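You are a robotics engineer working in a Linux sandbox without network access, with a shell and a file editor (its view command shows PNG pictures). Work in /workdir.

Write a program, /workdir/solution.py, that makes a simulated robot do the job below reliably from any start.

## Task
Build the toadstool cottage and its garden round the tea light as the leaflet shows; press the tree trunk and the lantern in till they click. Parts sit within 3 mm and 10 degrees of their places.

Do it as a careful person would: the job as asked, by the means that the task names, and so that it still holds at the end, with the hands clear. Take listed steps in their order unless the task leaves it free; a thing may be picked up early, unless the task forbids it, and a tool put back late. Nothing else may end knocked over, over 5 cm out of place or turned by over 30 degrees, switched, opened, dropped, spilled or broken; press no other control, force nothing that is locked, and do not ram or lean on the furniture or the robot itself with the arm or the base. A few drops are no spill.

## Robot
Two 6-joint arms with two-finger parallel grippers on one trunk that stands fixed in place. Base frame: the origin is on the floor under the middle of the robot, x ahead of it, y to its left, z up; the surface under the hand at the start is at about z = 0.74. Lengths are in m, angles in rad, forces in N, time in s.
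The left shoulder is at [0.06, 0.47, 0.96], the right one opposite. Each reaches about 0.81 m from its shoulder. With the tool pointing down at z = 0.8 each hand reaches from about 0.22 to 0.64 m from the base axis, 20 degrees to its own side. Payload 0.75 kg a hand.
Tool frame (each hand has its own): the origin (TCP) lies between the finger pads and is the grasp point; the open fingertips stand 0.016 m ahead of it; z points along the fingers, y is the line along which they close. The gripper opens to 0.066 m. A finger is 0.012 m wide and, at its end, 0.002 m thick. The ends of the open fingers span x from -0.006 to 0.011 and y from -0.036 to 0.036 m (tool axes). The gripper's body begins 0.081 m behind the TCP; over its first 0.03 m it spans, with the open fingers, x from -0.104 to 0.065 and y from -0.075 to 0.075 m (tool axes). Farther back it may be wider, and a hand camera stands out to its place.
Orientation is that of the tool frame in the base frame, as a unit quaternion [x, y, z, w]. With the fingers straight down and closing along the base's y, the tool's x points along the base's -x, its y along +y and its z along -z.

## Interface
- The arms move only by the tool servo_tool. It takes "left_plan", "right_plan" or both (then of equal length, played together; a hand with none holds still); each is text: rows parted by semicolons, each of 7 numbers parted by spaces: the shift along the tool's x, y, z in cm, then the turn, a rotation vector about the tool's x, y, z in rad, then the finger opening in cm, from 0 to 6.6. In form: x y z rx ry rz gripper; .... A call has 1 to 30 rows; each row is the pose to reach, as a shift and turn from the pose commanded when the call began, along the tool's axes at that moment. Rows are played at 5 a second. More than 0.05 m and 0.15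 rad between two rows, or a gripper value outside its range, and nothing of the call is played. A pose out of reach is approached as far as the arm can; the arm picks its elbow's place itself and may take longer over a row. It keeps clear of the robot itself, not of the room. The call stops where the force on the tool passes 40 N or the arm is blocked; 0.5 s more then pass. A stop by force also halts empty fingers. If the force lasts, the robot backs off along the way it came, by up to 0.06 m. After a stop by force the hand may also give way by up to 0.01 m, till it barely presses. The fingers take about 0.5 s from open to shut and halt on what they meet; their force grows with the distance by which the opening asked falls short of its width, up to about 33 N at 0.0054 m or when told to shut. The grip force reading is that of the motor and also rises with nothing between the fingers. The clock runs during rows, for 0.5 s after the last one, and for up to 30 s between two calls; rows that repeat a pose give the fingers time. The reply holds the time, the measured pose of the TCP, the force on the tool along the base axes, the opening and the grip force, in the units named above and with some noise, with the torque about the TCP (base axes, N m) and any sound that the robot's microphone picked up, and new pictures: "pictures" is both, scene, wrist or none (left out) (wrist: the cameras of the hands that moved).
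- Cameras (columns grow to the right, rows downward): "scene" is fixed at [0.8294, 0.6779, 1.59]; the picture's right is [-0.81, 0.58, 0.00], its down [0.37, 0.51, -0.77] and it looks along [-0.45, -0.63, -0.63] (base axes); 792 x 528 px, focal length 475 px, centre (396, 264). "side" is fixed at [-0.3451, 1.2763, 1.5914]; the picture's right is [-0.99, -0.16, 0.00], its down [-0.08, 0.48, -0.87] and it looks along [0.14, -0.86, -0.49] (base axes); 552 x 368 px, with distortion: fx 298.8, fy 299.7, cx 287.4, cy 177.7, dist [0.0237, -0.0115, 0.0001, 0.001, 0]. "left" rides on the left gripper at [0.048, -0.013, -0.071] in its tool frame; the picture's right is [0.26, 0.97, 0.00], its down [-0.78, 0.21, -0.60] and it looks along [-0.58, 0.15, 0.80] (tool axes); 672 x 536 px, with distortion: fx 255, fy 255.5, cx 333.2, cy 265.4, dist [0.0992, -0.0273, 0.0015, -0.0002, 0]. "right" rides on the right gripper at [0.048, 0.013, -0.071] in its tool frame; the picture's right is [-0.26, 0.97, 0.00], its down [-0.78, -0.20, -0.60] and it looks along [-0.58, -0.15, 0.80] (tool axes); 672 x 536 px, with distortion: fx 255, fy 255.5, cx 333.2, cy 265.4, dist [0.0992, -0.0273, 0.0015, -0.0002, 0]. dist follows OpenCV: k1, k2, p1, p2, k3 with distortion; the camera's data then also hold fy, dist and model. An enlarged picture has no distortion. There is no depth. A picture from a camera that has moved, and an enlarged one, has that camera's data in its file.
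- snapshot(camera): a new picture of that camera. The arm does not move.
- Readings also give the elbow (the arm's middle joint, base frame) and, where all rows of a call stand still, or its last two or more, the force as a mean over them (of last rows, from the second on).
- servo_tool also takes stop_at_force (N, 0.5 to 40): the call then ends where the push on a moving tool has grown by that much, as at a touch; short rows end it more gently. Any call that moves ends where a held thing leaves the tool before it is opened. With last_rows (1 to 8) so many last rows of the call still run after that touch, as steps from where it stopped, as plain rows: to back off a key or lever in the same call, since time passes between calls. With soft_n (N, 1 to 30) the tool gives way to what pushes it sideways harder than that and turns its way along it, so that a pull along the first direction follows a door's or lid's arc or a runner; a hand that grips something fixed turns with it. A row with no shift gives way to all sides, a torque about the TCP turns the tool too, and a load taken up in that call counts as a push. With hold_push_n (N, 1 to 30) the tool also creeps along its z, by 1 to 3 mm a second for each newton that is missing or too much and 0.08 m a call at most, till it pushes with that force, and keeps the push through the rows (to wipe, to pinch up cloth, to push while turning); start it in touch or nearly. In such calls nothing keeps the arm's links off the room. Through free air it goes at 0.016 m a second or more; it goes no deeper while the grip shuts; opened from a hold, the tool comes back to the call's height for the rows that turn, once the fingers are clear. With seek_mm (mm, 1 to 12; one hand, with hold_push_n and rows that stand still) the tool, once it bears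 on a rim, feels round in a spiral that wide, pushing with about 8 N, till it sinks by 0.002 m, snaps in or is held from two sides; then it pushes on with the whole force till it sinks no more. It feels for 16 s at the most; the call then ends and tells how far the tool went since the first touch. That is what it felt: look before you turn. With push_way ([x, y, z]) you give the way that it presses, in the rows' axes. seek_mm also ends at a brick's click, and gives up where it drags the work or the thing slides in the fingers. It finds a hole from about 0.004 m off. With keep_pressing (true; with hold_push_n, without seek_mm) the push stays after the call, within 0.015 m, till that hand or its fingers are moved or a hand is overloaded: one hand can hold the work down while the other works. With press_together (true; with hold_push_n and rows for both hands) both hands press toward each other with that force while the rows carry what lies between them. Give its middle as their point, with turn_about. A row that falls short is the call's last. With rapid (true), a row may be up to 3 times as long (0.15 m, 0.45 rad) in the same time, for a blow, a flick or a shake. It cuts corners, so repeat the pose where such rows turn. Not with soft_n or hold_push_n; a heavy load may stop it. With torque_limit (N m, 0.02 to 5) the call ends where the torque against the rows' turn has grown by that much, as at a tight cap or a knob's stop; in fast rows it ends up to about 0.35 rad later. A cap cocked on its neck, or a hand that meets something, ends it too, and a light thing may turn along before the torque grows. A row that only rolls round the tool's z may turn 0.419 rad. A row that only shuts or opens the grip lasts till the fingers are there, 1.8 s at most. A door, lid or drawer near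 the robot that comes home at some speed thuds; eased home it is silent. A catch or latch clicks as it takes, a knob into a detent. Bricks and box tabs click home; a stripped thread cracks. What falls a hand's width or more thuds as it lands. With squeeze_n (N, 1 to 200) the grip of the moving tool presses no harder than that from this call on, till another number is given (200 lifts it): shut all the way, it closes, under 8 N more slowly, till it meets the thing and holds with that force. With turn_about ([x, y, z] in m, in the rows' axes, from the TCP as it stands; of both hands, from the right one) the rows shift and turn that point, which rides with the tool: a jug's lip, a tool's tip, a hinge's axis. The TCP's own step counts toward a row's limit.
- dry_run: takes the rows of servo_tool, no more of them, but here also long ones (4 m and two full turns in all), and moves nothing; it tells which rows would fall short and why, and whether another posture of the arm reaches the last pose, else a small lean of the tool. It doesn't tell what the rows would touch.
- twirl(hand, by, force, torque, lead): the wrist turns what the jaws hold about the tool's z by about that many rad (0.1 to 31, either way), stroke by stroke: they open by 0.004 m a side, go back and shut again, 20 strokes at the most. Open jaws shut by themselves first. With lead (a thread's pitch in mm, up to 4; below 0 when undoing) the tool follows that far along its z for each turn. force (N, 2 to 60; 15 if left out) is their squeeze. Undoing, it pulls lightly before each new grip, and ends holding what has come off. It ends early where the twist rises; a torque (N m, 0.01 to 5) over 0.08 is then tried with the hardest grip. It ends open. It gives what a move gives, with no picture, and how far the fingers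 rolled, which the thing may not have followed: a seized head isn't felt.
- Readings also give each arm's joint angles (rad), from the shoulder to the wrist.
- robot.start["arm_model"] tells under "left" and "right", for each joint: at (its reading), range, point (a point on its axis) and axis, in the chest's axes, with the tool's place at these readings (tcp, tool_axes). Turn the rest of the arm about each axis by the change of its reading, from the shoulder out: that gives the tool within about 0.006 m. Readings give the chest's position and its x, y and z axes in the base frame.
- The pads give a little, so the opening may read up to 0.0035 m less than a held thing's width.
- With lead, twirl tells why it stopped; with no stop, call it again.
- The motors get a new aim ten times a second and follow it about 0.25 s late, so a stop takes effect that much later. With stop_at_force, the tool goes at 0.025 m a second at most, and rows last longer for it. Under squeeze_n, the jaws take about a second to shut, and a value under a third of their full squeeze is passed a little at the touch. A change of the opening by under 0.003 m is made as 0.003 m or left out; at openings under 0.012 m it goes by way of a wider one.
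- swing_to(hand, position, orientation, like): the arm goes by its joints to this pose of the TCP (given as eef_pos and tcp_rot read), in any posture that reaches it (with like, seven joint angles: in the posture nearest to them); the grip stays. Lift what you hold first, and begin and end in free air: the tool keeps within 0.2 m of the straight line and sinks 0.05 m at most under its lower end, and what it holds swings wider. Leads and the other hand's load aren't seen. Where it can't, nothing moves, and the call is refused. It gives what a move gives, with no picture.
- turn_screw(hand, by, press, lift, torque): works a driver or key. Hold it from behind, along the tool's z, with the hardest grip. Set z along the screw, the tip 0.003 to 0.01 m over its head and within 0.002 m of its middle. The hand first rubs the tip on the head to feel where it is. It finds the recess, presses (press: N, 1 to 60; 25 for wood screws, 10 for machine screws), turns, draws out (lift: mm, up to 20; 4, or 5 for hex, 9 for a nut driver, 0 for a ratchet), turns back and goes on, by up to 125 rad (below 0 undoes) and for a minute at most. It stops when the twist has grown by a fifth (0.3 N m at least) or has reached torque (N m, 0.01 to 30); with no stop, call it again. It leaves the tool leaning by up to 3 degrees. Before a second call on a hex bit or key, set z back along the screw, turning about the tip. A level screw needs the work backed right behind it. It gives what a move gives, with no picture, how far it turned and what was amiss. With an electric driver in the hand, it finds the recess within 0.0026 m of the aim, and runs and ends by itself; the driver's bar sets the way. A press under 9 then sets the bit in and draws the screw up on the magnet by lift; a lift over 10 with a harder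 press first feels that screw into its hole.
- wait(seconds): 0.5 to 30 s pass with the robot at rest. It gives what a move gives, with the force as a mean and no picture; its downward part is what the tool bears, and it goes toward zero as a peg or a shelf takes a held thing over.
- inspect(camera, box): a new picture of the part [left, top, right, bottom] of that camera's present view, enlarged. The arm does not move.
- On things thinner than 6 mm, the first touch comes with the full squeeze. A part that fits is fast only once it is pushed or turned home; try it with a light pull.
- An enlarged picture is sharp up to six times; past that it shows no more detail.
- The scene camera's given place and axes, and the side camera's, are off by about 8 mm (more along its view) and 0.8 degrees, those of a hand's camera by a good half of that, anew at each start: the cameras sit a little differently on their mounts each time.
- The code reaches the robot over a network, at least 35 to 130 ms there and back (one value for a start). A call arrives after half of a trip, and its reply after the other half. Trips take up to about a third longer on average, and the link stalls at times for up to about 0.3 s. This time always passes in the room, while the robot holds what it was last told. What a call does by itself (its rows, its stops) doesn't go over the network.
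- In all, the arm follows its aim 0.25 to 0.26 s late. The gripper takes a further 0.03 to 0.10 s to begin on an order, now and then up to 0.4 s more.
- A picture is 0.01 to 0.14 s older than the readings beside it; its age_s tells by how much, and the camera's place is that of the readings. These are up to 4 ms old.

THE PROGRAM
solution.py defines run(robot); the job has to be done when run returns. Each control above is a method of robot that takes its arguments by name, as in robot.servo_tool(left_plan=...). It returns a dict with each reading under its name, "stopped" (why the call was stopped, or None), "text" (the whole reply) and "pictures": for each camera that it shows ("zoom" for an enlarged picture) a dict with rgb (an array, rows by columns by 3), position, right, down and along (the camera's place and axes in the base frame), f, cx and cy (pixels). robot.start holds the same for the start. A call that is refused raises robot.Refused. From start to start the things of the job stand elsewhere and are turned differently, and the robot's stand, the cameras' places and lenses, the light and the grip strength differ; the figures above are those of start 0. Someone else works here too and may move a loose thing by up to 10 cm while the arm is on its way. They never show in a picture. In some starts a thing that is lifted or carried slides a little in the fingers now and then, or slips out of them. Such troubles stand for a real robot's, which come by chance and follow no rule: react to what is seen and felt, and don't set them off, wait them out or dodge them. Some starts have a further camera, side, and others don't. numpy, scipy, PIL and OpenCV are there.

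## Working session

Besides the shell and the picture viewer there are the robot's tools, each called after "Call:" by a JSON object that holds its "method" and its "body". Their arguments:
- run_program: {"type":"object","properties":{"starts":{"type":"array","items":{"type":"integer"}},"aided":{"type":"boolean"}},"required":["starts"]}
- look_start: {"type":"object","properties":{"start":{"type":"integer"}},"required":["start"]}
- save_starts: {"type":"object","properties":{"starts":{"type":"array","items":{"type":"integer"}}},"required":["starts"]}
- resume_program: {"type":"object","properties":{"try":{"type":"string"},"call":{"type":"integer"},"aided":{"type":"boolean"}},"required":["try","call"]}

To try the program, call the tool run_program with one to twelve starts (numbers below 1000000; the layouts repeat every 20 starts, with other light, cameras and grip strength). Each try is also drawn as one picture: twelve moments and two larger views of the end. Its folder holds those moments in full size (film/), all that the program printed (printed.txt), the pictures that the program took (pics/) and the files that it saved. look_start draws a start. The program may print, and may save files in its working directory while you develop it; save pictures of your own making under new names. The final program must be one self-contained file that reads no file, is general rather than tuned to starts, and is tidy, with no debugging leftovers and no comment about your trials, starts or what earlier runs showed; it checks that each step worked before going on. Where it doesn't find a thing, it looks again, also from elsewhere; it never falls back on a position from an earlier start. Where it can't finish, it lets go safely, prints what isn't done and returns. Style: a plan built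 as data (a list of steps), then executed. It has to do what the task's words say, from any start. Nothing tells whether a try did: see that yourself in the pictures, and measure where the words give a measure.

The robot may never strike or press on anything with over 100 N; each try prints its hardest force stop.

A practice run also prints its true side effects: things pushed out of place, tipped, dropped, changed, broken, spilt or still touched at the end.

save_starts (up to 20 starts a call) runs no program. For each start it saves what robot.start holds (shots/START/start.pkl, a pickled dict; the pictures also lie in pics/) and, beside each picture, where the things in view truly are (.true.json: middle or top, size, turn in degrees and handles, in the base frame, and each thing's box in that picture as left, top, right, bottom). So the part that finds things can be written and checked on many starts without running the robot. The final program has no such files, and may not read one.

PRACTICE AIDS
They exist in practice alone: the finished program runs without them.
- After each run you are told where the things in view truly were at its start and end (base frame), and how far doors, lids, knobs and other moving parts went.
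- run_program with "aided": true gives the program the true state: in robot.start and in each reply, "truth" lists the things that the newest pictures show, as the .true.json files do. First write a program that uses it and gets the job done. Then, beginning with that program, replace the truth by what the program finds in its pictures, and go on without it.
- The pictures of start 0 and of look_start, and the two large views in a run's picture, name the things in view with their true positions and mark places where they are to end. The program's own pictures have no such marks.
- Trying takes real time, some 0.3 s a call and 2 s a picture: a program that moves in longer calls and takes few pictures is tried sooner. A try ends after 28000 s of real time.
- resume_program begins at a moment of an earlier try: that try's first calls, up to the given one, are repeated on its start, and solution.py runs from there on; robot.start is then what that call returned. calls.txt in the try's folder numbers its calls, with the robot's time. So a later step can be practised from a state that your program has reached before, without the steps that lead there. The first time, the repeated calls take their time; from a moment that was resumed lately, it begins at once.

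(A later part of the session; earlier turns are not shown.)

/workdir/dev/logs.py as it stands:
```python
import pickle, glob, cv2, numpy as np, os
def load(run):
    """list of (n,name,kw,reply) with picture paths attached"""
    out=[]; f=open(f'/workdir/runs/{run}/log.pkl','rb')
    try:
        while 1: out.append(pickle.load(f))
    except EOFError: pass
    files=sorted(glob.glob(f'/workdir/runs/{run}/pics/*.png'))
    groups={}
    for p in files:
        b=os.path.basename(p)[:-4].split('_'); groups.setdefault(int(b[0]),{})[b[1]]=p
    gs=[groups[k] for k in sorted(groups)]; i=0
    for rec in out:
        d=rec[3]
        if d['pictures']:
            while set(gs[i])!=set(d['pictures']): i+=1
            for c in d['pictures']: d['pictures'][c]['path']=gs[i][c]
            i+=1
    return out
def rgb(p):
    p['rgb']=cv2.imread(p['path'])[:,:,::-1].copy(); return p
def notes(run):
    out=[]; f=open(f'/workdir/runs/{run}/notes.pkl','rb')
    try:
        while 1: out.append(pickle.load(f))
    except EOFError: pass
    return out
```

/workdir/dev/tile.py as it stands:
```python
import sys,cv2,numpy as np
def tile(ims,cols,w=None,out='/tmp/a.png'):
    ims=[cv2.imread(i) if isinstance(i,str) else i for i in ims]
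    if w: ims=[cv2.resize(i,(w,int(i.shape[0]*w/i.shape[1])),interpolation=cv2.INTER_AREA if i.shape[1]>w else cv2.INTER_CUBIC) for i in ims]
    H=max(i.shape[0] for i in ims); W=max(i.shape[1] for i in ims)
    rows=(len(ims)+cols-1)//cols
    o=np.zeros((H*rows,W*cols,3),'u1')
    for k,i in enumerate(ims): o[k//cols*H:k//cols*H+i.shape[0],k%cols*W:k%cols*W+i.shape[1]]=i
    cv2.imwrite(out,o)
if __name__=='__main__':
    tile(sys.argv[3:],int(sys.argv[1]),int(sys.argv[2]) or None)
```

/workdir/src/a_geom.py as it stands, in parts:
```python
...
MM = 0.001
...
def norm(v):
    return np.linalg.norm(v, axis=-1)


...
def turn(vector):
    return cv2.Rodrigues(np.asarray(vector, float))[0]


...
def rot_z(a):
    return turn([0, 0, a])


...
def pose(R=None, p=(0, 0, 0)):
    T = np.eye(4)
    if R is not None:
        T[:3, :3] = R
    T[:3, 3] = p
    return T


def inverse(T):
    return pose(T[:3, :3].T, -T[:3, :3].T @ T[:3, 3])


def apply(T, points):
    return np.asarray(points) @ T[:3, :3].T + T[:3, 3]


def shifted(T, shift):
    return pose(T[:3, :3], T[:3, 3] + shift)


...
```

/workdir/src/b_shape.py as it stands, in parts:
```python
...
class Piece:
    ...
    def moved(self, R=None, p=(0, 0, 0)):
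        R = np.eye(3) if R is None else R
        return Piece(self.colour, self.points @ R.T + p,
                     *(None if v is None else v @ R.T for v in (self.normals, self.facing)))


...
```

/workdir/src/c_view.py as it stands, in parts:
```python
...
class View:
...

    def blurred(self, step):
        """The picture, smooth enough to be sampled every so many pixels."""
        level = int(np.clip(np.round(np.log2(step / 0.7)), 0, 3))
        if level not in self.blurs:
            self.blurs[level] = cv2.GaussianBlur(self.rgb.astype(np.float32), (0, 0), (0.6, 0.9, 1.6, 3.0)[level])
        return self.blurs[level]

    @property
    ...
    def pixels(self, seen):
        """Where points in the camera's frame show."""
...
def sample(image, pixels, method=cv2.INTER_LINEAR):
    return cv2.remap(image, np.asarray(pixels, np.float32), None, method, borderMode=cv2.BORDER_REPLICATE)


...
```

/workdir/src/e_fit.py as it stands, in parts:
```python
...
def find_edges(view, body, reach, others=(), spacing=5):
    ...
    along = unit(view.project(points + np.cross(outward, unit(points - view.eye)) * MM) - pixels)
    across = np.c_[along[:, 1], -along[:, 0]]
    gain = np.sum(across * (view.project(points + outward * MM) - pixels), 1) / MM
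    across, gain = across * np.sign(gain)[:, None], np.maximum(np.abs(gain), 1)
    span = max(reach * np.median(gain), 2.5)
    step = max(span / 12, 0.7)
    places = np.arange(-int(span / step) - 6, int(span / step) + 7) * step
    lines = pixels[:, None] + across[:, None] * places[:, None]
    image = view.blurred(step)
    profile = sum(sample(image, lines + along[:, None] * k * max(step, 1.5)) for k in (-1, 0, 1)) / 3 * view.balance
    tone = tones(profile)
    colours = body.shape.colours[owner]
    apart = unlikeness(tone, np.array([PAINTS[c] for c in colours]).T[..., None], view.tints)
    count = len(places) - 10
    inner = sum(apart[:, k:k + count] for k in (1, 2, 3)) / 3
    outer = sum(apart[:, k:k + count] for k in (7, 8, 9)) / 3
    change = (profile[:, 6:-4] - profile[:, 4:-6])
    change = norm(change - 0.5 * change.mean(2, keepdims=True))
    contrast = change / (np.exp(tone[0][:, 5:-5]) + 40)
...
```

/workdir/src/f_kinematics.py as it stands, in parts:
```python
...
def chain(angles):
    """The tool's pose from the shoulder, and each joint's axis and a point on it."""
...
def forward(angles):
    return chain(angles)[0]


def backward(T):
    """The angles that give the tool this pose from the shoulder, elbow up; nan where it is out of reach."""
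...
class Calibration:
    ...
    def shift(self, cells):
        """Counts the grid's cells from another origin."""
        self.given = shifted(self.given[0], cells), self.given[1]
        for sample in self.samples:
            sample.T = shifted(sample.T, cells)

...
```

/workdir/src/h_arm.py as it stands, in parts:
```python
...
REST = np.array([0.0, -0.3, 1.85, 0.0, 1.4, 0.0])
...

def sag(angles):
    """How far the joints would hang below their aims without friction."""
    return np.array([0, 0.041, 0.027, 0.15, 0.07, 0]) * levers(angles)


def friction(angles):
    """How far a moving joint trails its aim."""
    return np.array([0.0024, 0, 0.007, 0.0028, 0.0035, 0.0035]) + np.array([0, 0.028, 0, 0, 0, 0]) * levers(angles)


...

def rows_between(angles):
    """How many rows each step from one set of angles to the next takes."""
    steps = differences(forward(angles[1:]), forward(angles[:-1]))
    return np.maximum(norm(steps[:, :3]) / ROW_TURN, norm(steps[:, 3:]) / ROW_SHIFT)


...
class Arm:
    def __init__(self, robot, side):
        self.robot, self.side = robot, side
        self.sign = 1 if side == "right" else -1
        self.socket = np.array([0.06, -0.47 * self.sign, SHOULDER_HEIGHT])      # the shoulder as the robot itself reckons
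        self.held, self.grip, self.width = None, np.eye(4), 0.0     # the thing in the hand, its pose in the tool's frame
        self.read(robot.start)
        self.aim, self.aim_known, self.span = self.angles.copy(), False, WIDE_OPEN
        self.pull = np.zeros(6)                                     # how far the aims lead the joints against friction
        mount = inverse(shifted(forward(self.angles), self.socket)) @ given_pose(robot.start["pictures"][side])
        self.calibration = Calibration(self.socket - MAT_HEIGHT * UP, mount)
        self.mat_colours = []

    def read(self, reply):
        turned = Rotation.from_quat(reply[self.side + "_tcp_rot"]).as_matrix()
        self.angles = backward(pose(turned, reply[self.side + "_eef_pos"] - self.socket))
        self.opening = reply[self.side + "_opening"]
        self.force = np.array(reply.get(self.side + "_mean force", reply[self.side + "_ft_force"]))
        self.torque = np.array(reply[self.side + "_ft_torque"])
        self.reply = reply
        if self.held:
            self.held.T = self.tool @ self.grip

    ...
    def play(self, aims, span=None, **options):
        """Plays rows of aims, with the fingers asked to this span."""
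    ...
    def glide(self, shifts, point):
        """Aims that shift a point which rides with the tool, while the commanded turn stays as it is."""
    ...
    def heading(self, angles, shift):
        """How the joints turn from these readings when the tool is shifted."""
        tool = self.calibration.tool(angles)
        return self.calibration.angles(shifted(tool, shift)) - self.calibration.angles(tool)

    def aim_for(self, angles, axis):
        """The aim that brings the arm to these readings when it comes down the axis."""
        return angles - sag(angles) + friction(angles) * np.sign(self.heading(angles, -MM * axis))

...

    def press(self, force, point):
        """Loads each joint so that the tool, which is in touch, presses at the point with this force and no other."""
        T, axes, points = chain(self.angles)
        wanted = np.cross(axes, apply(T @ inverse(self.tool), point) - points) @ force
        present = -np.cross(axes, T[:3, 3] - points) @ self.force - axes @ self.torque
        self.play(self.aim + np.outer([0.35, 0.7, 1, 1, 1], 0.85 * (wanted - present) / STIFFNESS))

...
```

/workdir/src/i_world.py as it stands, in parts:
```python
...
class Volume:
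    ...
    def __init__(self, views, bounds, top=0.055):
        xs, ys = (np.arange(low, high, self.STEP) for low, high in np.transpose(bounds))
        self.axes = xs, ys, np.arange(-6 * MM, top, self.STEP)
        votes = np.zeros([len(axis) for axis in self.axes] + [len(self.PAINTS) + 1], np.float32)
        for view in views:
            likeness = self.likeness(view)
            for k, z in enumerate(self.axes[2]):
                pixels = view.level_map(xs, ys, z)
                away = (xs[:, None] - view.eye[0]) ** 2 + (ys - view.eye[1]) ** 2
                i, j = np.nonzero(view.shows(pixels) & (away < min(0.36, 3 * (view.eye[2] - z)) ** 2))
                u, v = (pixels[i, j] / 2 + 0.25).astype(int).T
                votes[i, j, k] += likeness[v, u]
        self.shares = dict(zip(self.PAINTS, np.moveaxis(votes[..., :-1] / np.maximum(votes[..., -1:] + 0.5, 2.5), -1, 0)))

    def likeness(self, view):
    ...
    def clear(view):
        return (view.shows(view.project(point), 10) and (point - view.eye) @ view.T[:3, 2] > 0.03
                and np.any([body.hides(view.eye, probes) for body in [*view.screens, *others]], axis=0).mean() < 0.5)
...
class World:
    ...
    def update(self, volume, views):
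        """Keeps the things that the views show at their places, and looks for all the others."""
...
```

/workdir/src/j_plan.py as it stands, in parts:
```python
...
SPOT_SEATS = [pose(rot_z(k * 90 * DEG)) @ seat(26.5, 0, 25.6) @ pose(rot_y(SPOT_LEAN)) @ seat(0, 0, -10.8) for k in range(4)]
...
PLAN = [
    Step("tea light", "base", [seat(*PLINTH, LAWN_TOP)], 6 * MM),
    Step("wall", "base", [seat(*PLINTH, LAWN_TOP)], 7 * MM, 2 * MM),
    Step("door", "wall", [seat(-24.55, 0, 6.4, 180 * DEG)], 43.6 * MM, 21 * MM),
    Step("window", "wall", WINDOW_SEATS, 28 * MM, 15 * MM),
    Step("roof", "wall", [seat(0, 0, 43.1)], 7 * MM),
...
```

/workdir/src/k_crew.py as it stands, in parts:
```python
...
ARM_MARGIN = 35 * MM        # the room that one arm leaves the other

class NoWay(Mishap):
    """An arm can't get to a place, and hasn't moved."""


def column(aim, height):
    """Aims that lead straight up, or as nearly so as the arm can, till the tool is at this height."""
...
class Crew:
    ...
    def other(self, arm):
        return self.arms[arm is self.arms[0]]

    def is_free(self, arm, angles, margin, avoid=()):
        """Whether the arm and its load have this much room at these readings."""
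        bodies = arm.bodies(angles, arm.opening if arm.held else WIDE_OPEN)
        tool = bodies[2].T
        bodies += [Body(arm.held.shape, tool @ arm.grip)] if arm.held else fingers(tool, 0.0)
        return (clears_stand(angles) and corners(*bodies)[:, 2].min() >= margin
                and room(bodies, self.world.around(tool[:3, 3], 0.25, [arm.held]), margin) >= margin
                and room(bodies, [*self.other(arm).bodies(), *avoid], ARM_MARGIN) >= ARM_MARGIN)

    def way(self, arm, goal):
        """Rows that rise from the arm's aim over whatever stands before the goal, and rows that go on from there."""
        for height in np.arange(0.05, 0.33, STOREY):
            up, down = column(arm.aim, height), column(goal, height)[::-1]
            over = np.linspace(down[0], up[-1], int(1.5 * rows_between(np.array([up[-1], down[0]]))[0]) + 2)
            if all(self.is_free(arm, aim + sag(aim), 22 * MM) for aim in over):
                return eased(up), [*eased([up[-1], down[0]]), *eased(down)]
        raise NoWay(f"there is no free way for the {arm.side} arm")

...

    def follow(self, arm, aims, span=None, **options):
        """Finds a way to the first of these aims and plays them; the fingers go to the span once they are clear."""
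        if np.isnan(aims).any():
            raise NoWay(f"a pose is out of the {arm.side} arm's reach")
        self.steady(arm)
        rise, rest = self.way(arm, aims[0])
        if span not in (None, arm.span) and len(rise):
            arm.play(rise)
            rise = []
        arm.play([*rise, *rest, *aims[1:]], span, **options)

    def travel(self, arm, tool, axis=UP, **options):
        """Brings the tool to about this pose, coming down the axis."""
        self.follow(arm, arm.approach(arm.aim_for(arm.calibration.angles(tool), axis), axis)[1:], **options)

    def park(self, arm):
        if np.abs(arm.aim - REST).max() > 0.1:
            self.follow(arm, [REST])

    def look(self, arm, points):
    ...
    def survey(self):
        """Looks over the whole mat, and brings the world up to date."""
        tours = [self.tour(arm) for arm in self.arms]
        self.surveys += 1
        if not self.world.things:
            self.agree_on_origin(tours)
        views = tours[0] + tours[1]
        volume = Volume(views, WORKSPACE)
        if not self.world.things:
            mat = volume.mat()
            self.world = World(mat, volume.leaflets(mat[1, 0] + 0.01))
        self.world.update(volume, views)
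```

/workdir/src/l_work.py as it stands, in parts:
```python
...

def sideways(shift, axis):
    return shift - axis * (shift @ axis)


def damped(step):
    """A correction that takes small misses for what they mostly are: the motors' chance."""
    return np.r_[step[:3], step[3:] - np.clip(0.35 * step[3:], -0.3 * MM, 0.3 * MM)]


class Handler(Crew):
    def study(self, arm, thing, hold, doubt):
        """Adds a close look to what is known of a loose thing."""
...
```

```bash
cd /workdir && cat > /tmp/t.py <<'E'
import sys; sys.path.insert(0,'/workdir/dev')
from lib import *
for d in sorted(glob.glob('/workdir/runs/022_start*')):
    fs=sorted(glob.glob(d+'/state*.pkl'))
    if not fs: continue
    st=pickle.load(open(fs[-1],'rb')); th=st['things']
    for n,T,h in th:
        if n=='spot' and h is not None:
            M=inverse(th[h][1])@T; c=apply(M,np.array([0,0,0.016])); k=np.round(np.arctan2(c[1],c[0])/(np.pi/2)); M=pose(rot_z(-k*np.pi/2))@M
            c=apply(M,np.array([0,0,0.016]))*1e3; a=M[:3,2]
            print(d[-7:],int(k),'head',c,'lean %.1f side %.1f'%(np.degrees(np.arctan2(a[0],a[2])),np.degrees(np.arcsin(a[1]))))
print(apply(SPOT_SEATS[0],np.array([0,0,0.016]))*1e3)
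E
dev/py /tmp/t.py; grep -h "left the tool" runs/02[23]*/printed.txt | cut -c1-150 | sort | uniq -c | head; python3 - <<'E'
import json,glob
for f in sorted(glob.glob('/workdir/shots/0/pics/000_scene.true.json')):
    j=json.load(open(f)); print([k for k in j]); print(j['things'][0])
E
```

```text
_start0 1 head [30.41  0.24 30.15] lean 35.2 side -0.4
_start0 0 head [29.95 -0.38 30.19] lean 30.6 side -0.7
_start0 2 head [29.96 -0.11 30.1 ] lean 29.9 side -1.1
_start0 -1 head [30.22 -0.26 30.15] lean 32.6 side 0.8
start11 2 head [30.23 -0.9  29.84] lean 33.2 side -4.1
start11 1 head [30.86  0.45 29.87] lean 33.5 side 0.8
start11 0 head [30.22 -0.25 30.07] lean 32.3 side 0.2
start11 -1 head [29.9  -0.44 30.23] lean 30.9 side -1.3
start13 2 head [30.56 -0.56 29.66] lean 34.0 side -1.1
start13 1 head [30.24 -0.02 29.88] lean 34.6 side -1.5
start13 -1 head [29.81  0.06 30.23] lean 29.7 side 0.9
start13 0 head [29.82  0.25 30.31] lean 33.1 side -0.5
_start3 -1 head [29.99  0.12 30.09] lean 31.5 side 1.0
_start3 0 head [30.09  0.25 30.18] lean 31.8 side 0.0
_start3 2 head [30.68 -0.05 28.92] lean 33.3 side -3.1
_start3 1 head [30.01  0.93 29.54] lean 34.0 side 1.2
_start4 2 head [30.11 -0.06 30.2 ] lean 31.2 side -0.8
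_start4 1 head [29.97 -0.22 30.25] lean 30.9 side -0.6
_start4 0 head [30.2   0.21 29.96] lean 32.2 side 0.2
_start4 -1 head [29.99  0.28 30.12] lean 30.8 side 0.4
_start7 -2 head [30.28  0.51 29.7 ] lean 31.2 side -1.8
_start7 1 head [29.05  0.39 30.13] lean 30.8 side -0.3
_start7 -1 head [30.07 -0.09 29.96] lean 32.4 side -0.2
[28.94  0.   30.19]
      1 Looking anew, as the right arm was stopped: stopped (right hand): the held thing left the tool; the commanded pose is now the measured one.
      1 Looking anew, as the right arm was stopped: stopped in row 1 (right hand): the held thing left the tool; the commanded pose is now the measured one.
      1 Looking anew, as the right arm was stopped: stopped in row 10 (right hand): the held thing left the tool; the commanded pose is now the measured one.
      1 Looking anew, as the right arm was stopped: stopped in row 6 (right hand): the held thing left the tool; the commanded pose is now the measured one.
      2 Looking anew, as the right arm was stopped: stopped in row 7 (right hand): the held thing left the tool; the commanded pose is now the measured one.
      1 Looking anew, as the right arm was stopped: stopped in row 8 (right hand): the held thing left the tool; the commanded pose is now the measured one.
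      1 [542]   TEXT ['heard: thud, thud, thud', 'stopped in row 7 (right hand): the held thing left the tool; the commanded pose is now the measured one'] {'
      1 [688]   TEXT ['stopped in row 7 (right hand): the held thing left the tool; the commanded pose is now the measured one'] {}
      1 [728]   TEXT ['stops so far: 1', 'stopped in row 6 (right hand): the held thing left the tool; the commanded pose is now the measured one'] {}
      1 [729]   TEXT ['stops so far: 1', 'stopped in row 1 (right hand): the held thing left the tool; the commanded pose is now the measured one'] {}
['time_s', 'things']
{'name': 'electric tea light', 'centre': [0.431, 0.011, 0.764], 'size': [0.03, 0.03, 0.031], 'yaw': -13.0, 'tilt': 0, 'foot_top_z': [0.749, 0.78], 'box': [359, 324, 372, 338]}
```

```bash
cd /workdir && cat > /tmp/t.py <<'E'
import sys; sys.path.insert(0,'/workdir/dev')
from lib import *
rows={'spot':[], 'trunk':[]}
for d in sorted(glob.glob('/workdir/runs/022_start*')):
    try: N=logs.notes(d.split('/')[-1])
    except Exception as e: continue
    for n,tag,x in N:
        if tag=='measure' and x['name'] in rows:
            st=[s for s in PLAN if s.part==x['name']][0]
            H=[T for k,T in x['world'] if k==st.host][0]
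            for S in st.seats:
                M=inverse(H@S)@x['T']; p=M[:3,3]*1e3; a=M[:3,2]
                if norm(p[:2])<2 and -2<p[2]<8.8:
                    q=p+a*(10.8-p[2])
                    rows[x['name']].append([p[2],p[0],p[1],q[0],q[1],np.degrees(a[0]),np.degrees(a[1])])
for k,r in rows.items():
    r=np.array(r); print(k)
    for lo,hi in ((-2,0.8),(0.8,3.5),(3.5,9)):
        s=r[(r[:,0]>lo)&(r[:,0]<=hi)]; print(len(s),'h,foot xy,mouth xy,lean xy: med',np.median(s,0),'sd',s.std(0))
E
dev/py /tmp/t.py
```

```text
spot
23 h,foot xy,mouth xy,lean xy: med [ 0.52  0.08  0.09  0.61 -0.03  2.85 -0.21] sd [0.13 0.27 0.33 0.21 0.25 1.82 1.11]
25 h,foot xy,mouth xy,lean xy: med [ 1.58  0.02 -0.09  0.2  -0.18  0.54 -0.21] sd [0.66 0.61 0.5  0.27 0.31 3.22 1.66]
23 h,foot xy,mouth xy,lean xy: med [ 6.45 -0.01 -0.06  0.06 -0.07  0.43  0.24] sd [0.66 0.28 0.24 0.27 0.21 0.97 0.98]
trunk
6 h,foot xy,mouth xy,lean xy: med [0.08 0.29 0.23 0.3  0.24 0.18 0.11] sd [0.11 0.22 0.2  0.23 0.19 0.18 0.16]
7 h,foot xy,mouth xy,lean xy: med [ 1.26  0.47  0.46  0.33  0.21 -0.15  0.14] sd [0.64 0.28 0.3  0.26 0.28 0.98 0.73]
5 h,foot xy,mouth xy,lean xy: med [ 6.13  0.14 -0.21  0.09 -0.21 -0.36 -0.18] sd [0.71 0.16 0.14 0.12 0.14 0.79 0.5 ]
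```

```bash
cd /workdir && for f in runs/02[23]*/printed.txt; do grep -n "TEXT.*left the tool" $f | cut -d: -f1 | while read n; do echo "== $f $n"; head -n $n $f | grep -v "TEXT\|look\|anchor" | tail -n 3 | cut -c1-130; done; done 2>/dev/null | head -50
```

```text
== runs/022_start0/printed.txt 542
[781]   m256 base FAILED
Looking anew, as the base is not where it was expected.
[781] PLACE trunk [ 438.2  -187.52    7.67] tilt 50 drop 1 open 25.1 q [ 1.01  1.04  1.13 -0.79  1.53  2.32]
== runs/022_start11/printed.txt 403
[540]   m190 base FAILED
Looking anew, as the base is not where it was expected.
[540] PLACE trunk [339.26  -0.57   0.03] tilt 5 drop 8 open 25.5 q [1.01 0.8  1.2  0.07 1.04 0.06]
== runs/022_start4/printed.txt 492
[686]   slide right [ 0.11 -0.01 32.38] short [ 5.89  3.19 28.78] F [ 4.14  7.04 -8.65] lag [ -6.25 -51.77 -10.06   2.61   5.83  -
Once more, as the trunk has not clicked.
[686] PLACE trunk [550.35  -4.27   9.1 ] tilt 67 drop 0 open 25.6 q [ 0.98  1.05  1.19 -1.74  0.73  2.18]
== runs/022_start4/printed.txt 510
[726] PLACE trunk [565.69 -10.83   9.05] tilt 39 drop 0 open 24.7 q [ 0.68  0.98  1.02  0.4   0.56 -0.51]
Once more, as the right arm was stopped: stopped in row 6 (right hand): the arm was blocked; the commanded pose is now the measure
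[727] PLACE trunk [565.69 -10.83   9.05] tilt 39 drop 0 open 25.0 q [ 0.68  0.98  1.02  0.4   0.56 -0.51]
== runs/022_start4/printed.txt 512
Once more, as the right arm was stopped: stopped in row 6 (right hand): the arm was blocked; the commanded pose is now the measure
[727] PLACE trunk [565.69 -10.83   9.05] tilt 39 drop 0 open 25.0 q [ 0.68  0.98  1.02  0.4   0.56 -0.51]
Looking anew, as the right arm was stopped: stopped in row 6 (right hand): the held thing left the tool; the commanded pose is now
== runs/022_start4/printed.txt 555
[764]   slide right [  0.34   0.14 -61.61] short [-0.82  0.16 -2.23] F [ 0.4  -0.02  1.71] lag [-1.98 -4.15 -7.9   5.16 -0.5  -6.5
[765]   m258 trunk s=0.90 n=273 d(  0.1   0.2  -0.2)mm ( -0.4   0.5   0.0)deg doubt 0.35
[766]   fingers right span 0.0 opening 12.5 grip 18.0
```

```bash
cd /workdir && cp -r src /tmp/src_ctx6 && python3 - <<'E'
import re
def sub(path, old, new, count=1):
    s=open(path).read(); assert s.count(old)>=1,(path,old); open(path,'w').write(s.replace(old,new) if count==0 else s.replace(old,new,count))
# ---- memory
sub('src/c_view.py','''    def blurred(self, step):
        """The picture, smooth enough to be sampled every so many pixels."""
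        level = int(np.clip(np.round(np.log2(step / 0.7)), 0, 3))
        if level not in self.blurs:
            self.blurs[level] = cv2.GaussianBlur(self.rgb.astype(np.float32), (0, 0), (0.6, 0.9, 1.6, 3.0)[level])
        return self.blurs[level]
''','''    def colours(self, pixels, step):
        """The balanced colours at these pixels, smooth enough to be sampled in such steps."""
        level = int(np.clip(np.round(np.log2(step / 0.7)), 0, 3))
        if level not in self.blurs:
            self.blurs[level] = cv2.GaussianBlur(self.rgb * np.uint16(64), (0, 0), (0.6, 0.9, 1.6, 3.0)[level])
        return sample(self.blurs[level], pixels) * np.float32(self.balance / 64)
''')
sub('src/e_fit.py','''    image = view.blurred(step)
    profile = sum(sample(image, lines + along[:, None] * k * max(step, 1.5)) for k in (-1, 0, 1)) / 3 * view.balance
''','''    profile = sum(view.colours(lines + along[:, None] * k * max(step, 1.5), step) for k in (-1, 0, 1)) / 3
''')
sub('src/i_world.py','''        self.shares = dict(zip(self.PAINTS, np.moveaxis(votes[..., :-1] / np.maximum(votes[..., -1:] + 0.5, 2.5), -1, 0)))
''','''        votes /= np.maximum(votes[..., -1:] + 0.5, 2.5)
        self.shares = dict(zip(self.PAINTS, np.moveaxis(votes, -1, 0)))
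''')
sub('src/k_crew.py','''        self.world.update(volume, views)''','''        self.world.update(volume, views)
        for view in views:
            view.blurs.clear()''')
# ---- arm
A='src/h_arm.py'
sub(A,'''def rows_between(angles):''','''def sideways(shift, axis):
    return shift - axis * (shift @ axis)


def damped(shift, axis):
    """A correction that takes small misses for what they mostly are: the motors' chance."""
    aside = sideways(shift, axis)
    return shift - np.clip(0.35 * aside, -0.3 * MM, 0.3 * MM) - axis * np.clip(0.6 * shift @ axis, -1.2 * MM, 1.2 * MM)


def rows_between(angles):''')
sub(A,'''        self.read(robot.start)
''','''        self.heard = ""
        self.read(robot.start)
''')
sub(A,'''        mount = inverse(''','''        self.senses = np.ones(6)                                    # in which the joints turn as the tool comes to its place
        mount = inverse(''')
sub(A,'''        self.reply = reply
''','''        self.reply, self.heard = reply, self.heard + str(reply.get("heard", ""))
''')
s=open(A).read()
i,j=s.index('    def aim_for('),s.index('    def press(')
s=s[:i]+'''    def take_up(self, senses):
        """How much farther the aims have to lead if the shoulder is to turn back, with the joints in these senses."""
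        lead = senses * friction(self.aim) - self.pull
        return lead * (abs(lead[1]) > 0.008)

    def approach(self, aim, axis):
        """Rows that come down the axis to an aim from beyond the joints' friction, which then holds them back alike each time."""
        back = -self.senses * np.maximum(np.abs(20 * self.heading(aim, MM * axis)), 2 * friction(aim) + (0.007, 0.016, 0.012, 0, 0, 0))
        wrists = chain(np.array([aim, aim + back]))[2][:, -1]
        shares = [1, 1, 1, 0.75, 0.52, 0.35, 0.22, 0.12, 0.05, 0, 0, 0]
        return backward(np.array([shifted(forward(aim), (wrists[1] - wrists[0]) * share) for share in shares]))

    def descent(self, tool, axis):
        """Rows that bring the tool down the axis to about this pose."""
        angles = self.calibration.angles(tool)
        if np.isnan(angles).any():
            raise NoWay(f"a pose is out of the {self.side} arm's reach")
        self.senses = np.where(self.heading(angles, -MM * axis) < 0, -1, 1)
        return self.approach(angles - sag(angles) + friction(angles) * self.senses, axis)[1:]

    def correct(self, twist, shift, point, axis):
        """Comes down the axis anew, turned about the point and shifted."""
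        if twist.any():
            goal = pose(turn(twist), point + shift) @ shifted(self.tool, -point)
            aim = self.aim + self.calibration.angles(goal) - self.calibration.angles(self.tool)
        else:
            aim = self.glide(shift[None], point)[0]
        self.play(self.approach(aim + self.take_up(self.senses), axis))

    def settle(self, step, point, axis, tolerance):
        """Turns the tool about the point and shifts it by the step, over again till the readings tell that it has arrived."""
        local, goal, twist = apply(inverse(self.tool), point), point + step[3:], step[:3]
        for attempt in range(8):
            self.correct(twist, damped(goal - point, axis), point, axis)
            point, twist = apply(self.tool, local), np.zeros(3)
            if norm(sideways(goal - point, axis)) < tolerance * (1 + 0.08 * attempt) and abs((goal - point) @ axis) < 3 * MM:
                break

    def slide(self, shift, point, pace=2 * MM, **options):
        """Goes straight by the shift."""
        count = int(norm(shift) / pace) + 1
        aims = self.glide(np.outer(np.minimum(np.arange(1, count + 3) / count, 1), shift), point)
        self.play(aims + self.take_up(np.clip((aims[-1] - self.aim) / 0.003, -1, 1)), **options)

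'''+s[j:]
s=s.replace('''def sag(angles):''','''class NoWay(Mishap):
    """An arm can't get to a place, and hasn't moved."""


def sag(angles):''')
open(A,'w').write(s)
# ---- crew
C='src/k_crew.py'
sub(C,'''class NoWay(Mishap):
    """An arm can't get to a place, and hasn't moved."""


''','')
sub(C,'''    def is_free(self, arm, angles, margin, avoid=()):
        """Whether the arm and its load have this much room at these readings."""''','''    def is_free(self, arm, angles, margin, avoid=(), apart=ARM_MARGIN):
        """Whether the arm and its load have this much room at these readings, and stay so far apart from the other arm."""''')
sub(C,'''*avoid], ARM_MARGIN) >= ARM_MARGIN)''','''*avoid], apart) >= apart)''')
sub(C,'''    def way(self, arm, goal):''','''    def way(self, arm, goal, apart):''')
sub(C,'''if all(self.is_free(arm, aim + sag(aim), 22 * MM) for aim in over):''','''if all(self.is_free(arm, aim + sag(aim), 22 * MM, apart=apart) for aim in over):''')
sub(C,'''    def follow(self, arm, aims, span=None, **options):''','''    def follow(self, arm, aims, span=None, apart=ARM_MARGIN, **options):''')
sub(C,'''self.way(arm, aims[0])''','''self.way(arm, aims[0], apart)''')
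sub(C,'''        self.follow(arm, arm.approach(arm.aim_for(arm.calibration.angles(tool), axis), axis)[1:], **options)

    def park(self, arm):
        if np.abs(arm.aim - REST).max() > 0.1:
            self.follow(arm, [REST])
''','''        self.follow(arm, arm.descent(tool, axis), **options)

    def park(self, arm):
        """Takes the arm to its rest; where room is short, it passes the other arm more closely or lets that one go first."""
        for apart in (ARM_MARGIN, 20 * MM, 8 * MM):
            for movers in ([arm], [self.other(arm), arm])[:1 + (apart < 20 * MM)]:
                with suppress(NoWay):
                    for mover in movers:
                        if np.abs(mover.aim - REST).max() > 0.1:
                            self.follow(mover, [REST], apart=apart)
                    return
        raise NoWay(f"the {arm.side} arm can't get to its rest")
''')
E
grep -n "def park" -A12 src/k_crew.py | head -5
```

```text
99:    def park(self, arm):
100-        """Takes the arm to its rest; where room is short, it passes the other arm more closely or lets that one go first."""
101-        for apart in (ARM_MARGIN, 20 * MM, 8 * MM):
102-            for movers in ([arm], [self.other(arm), arm])[:1 + (apart < 20 * MM)]:
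103-                with suppress(NoWay):
```

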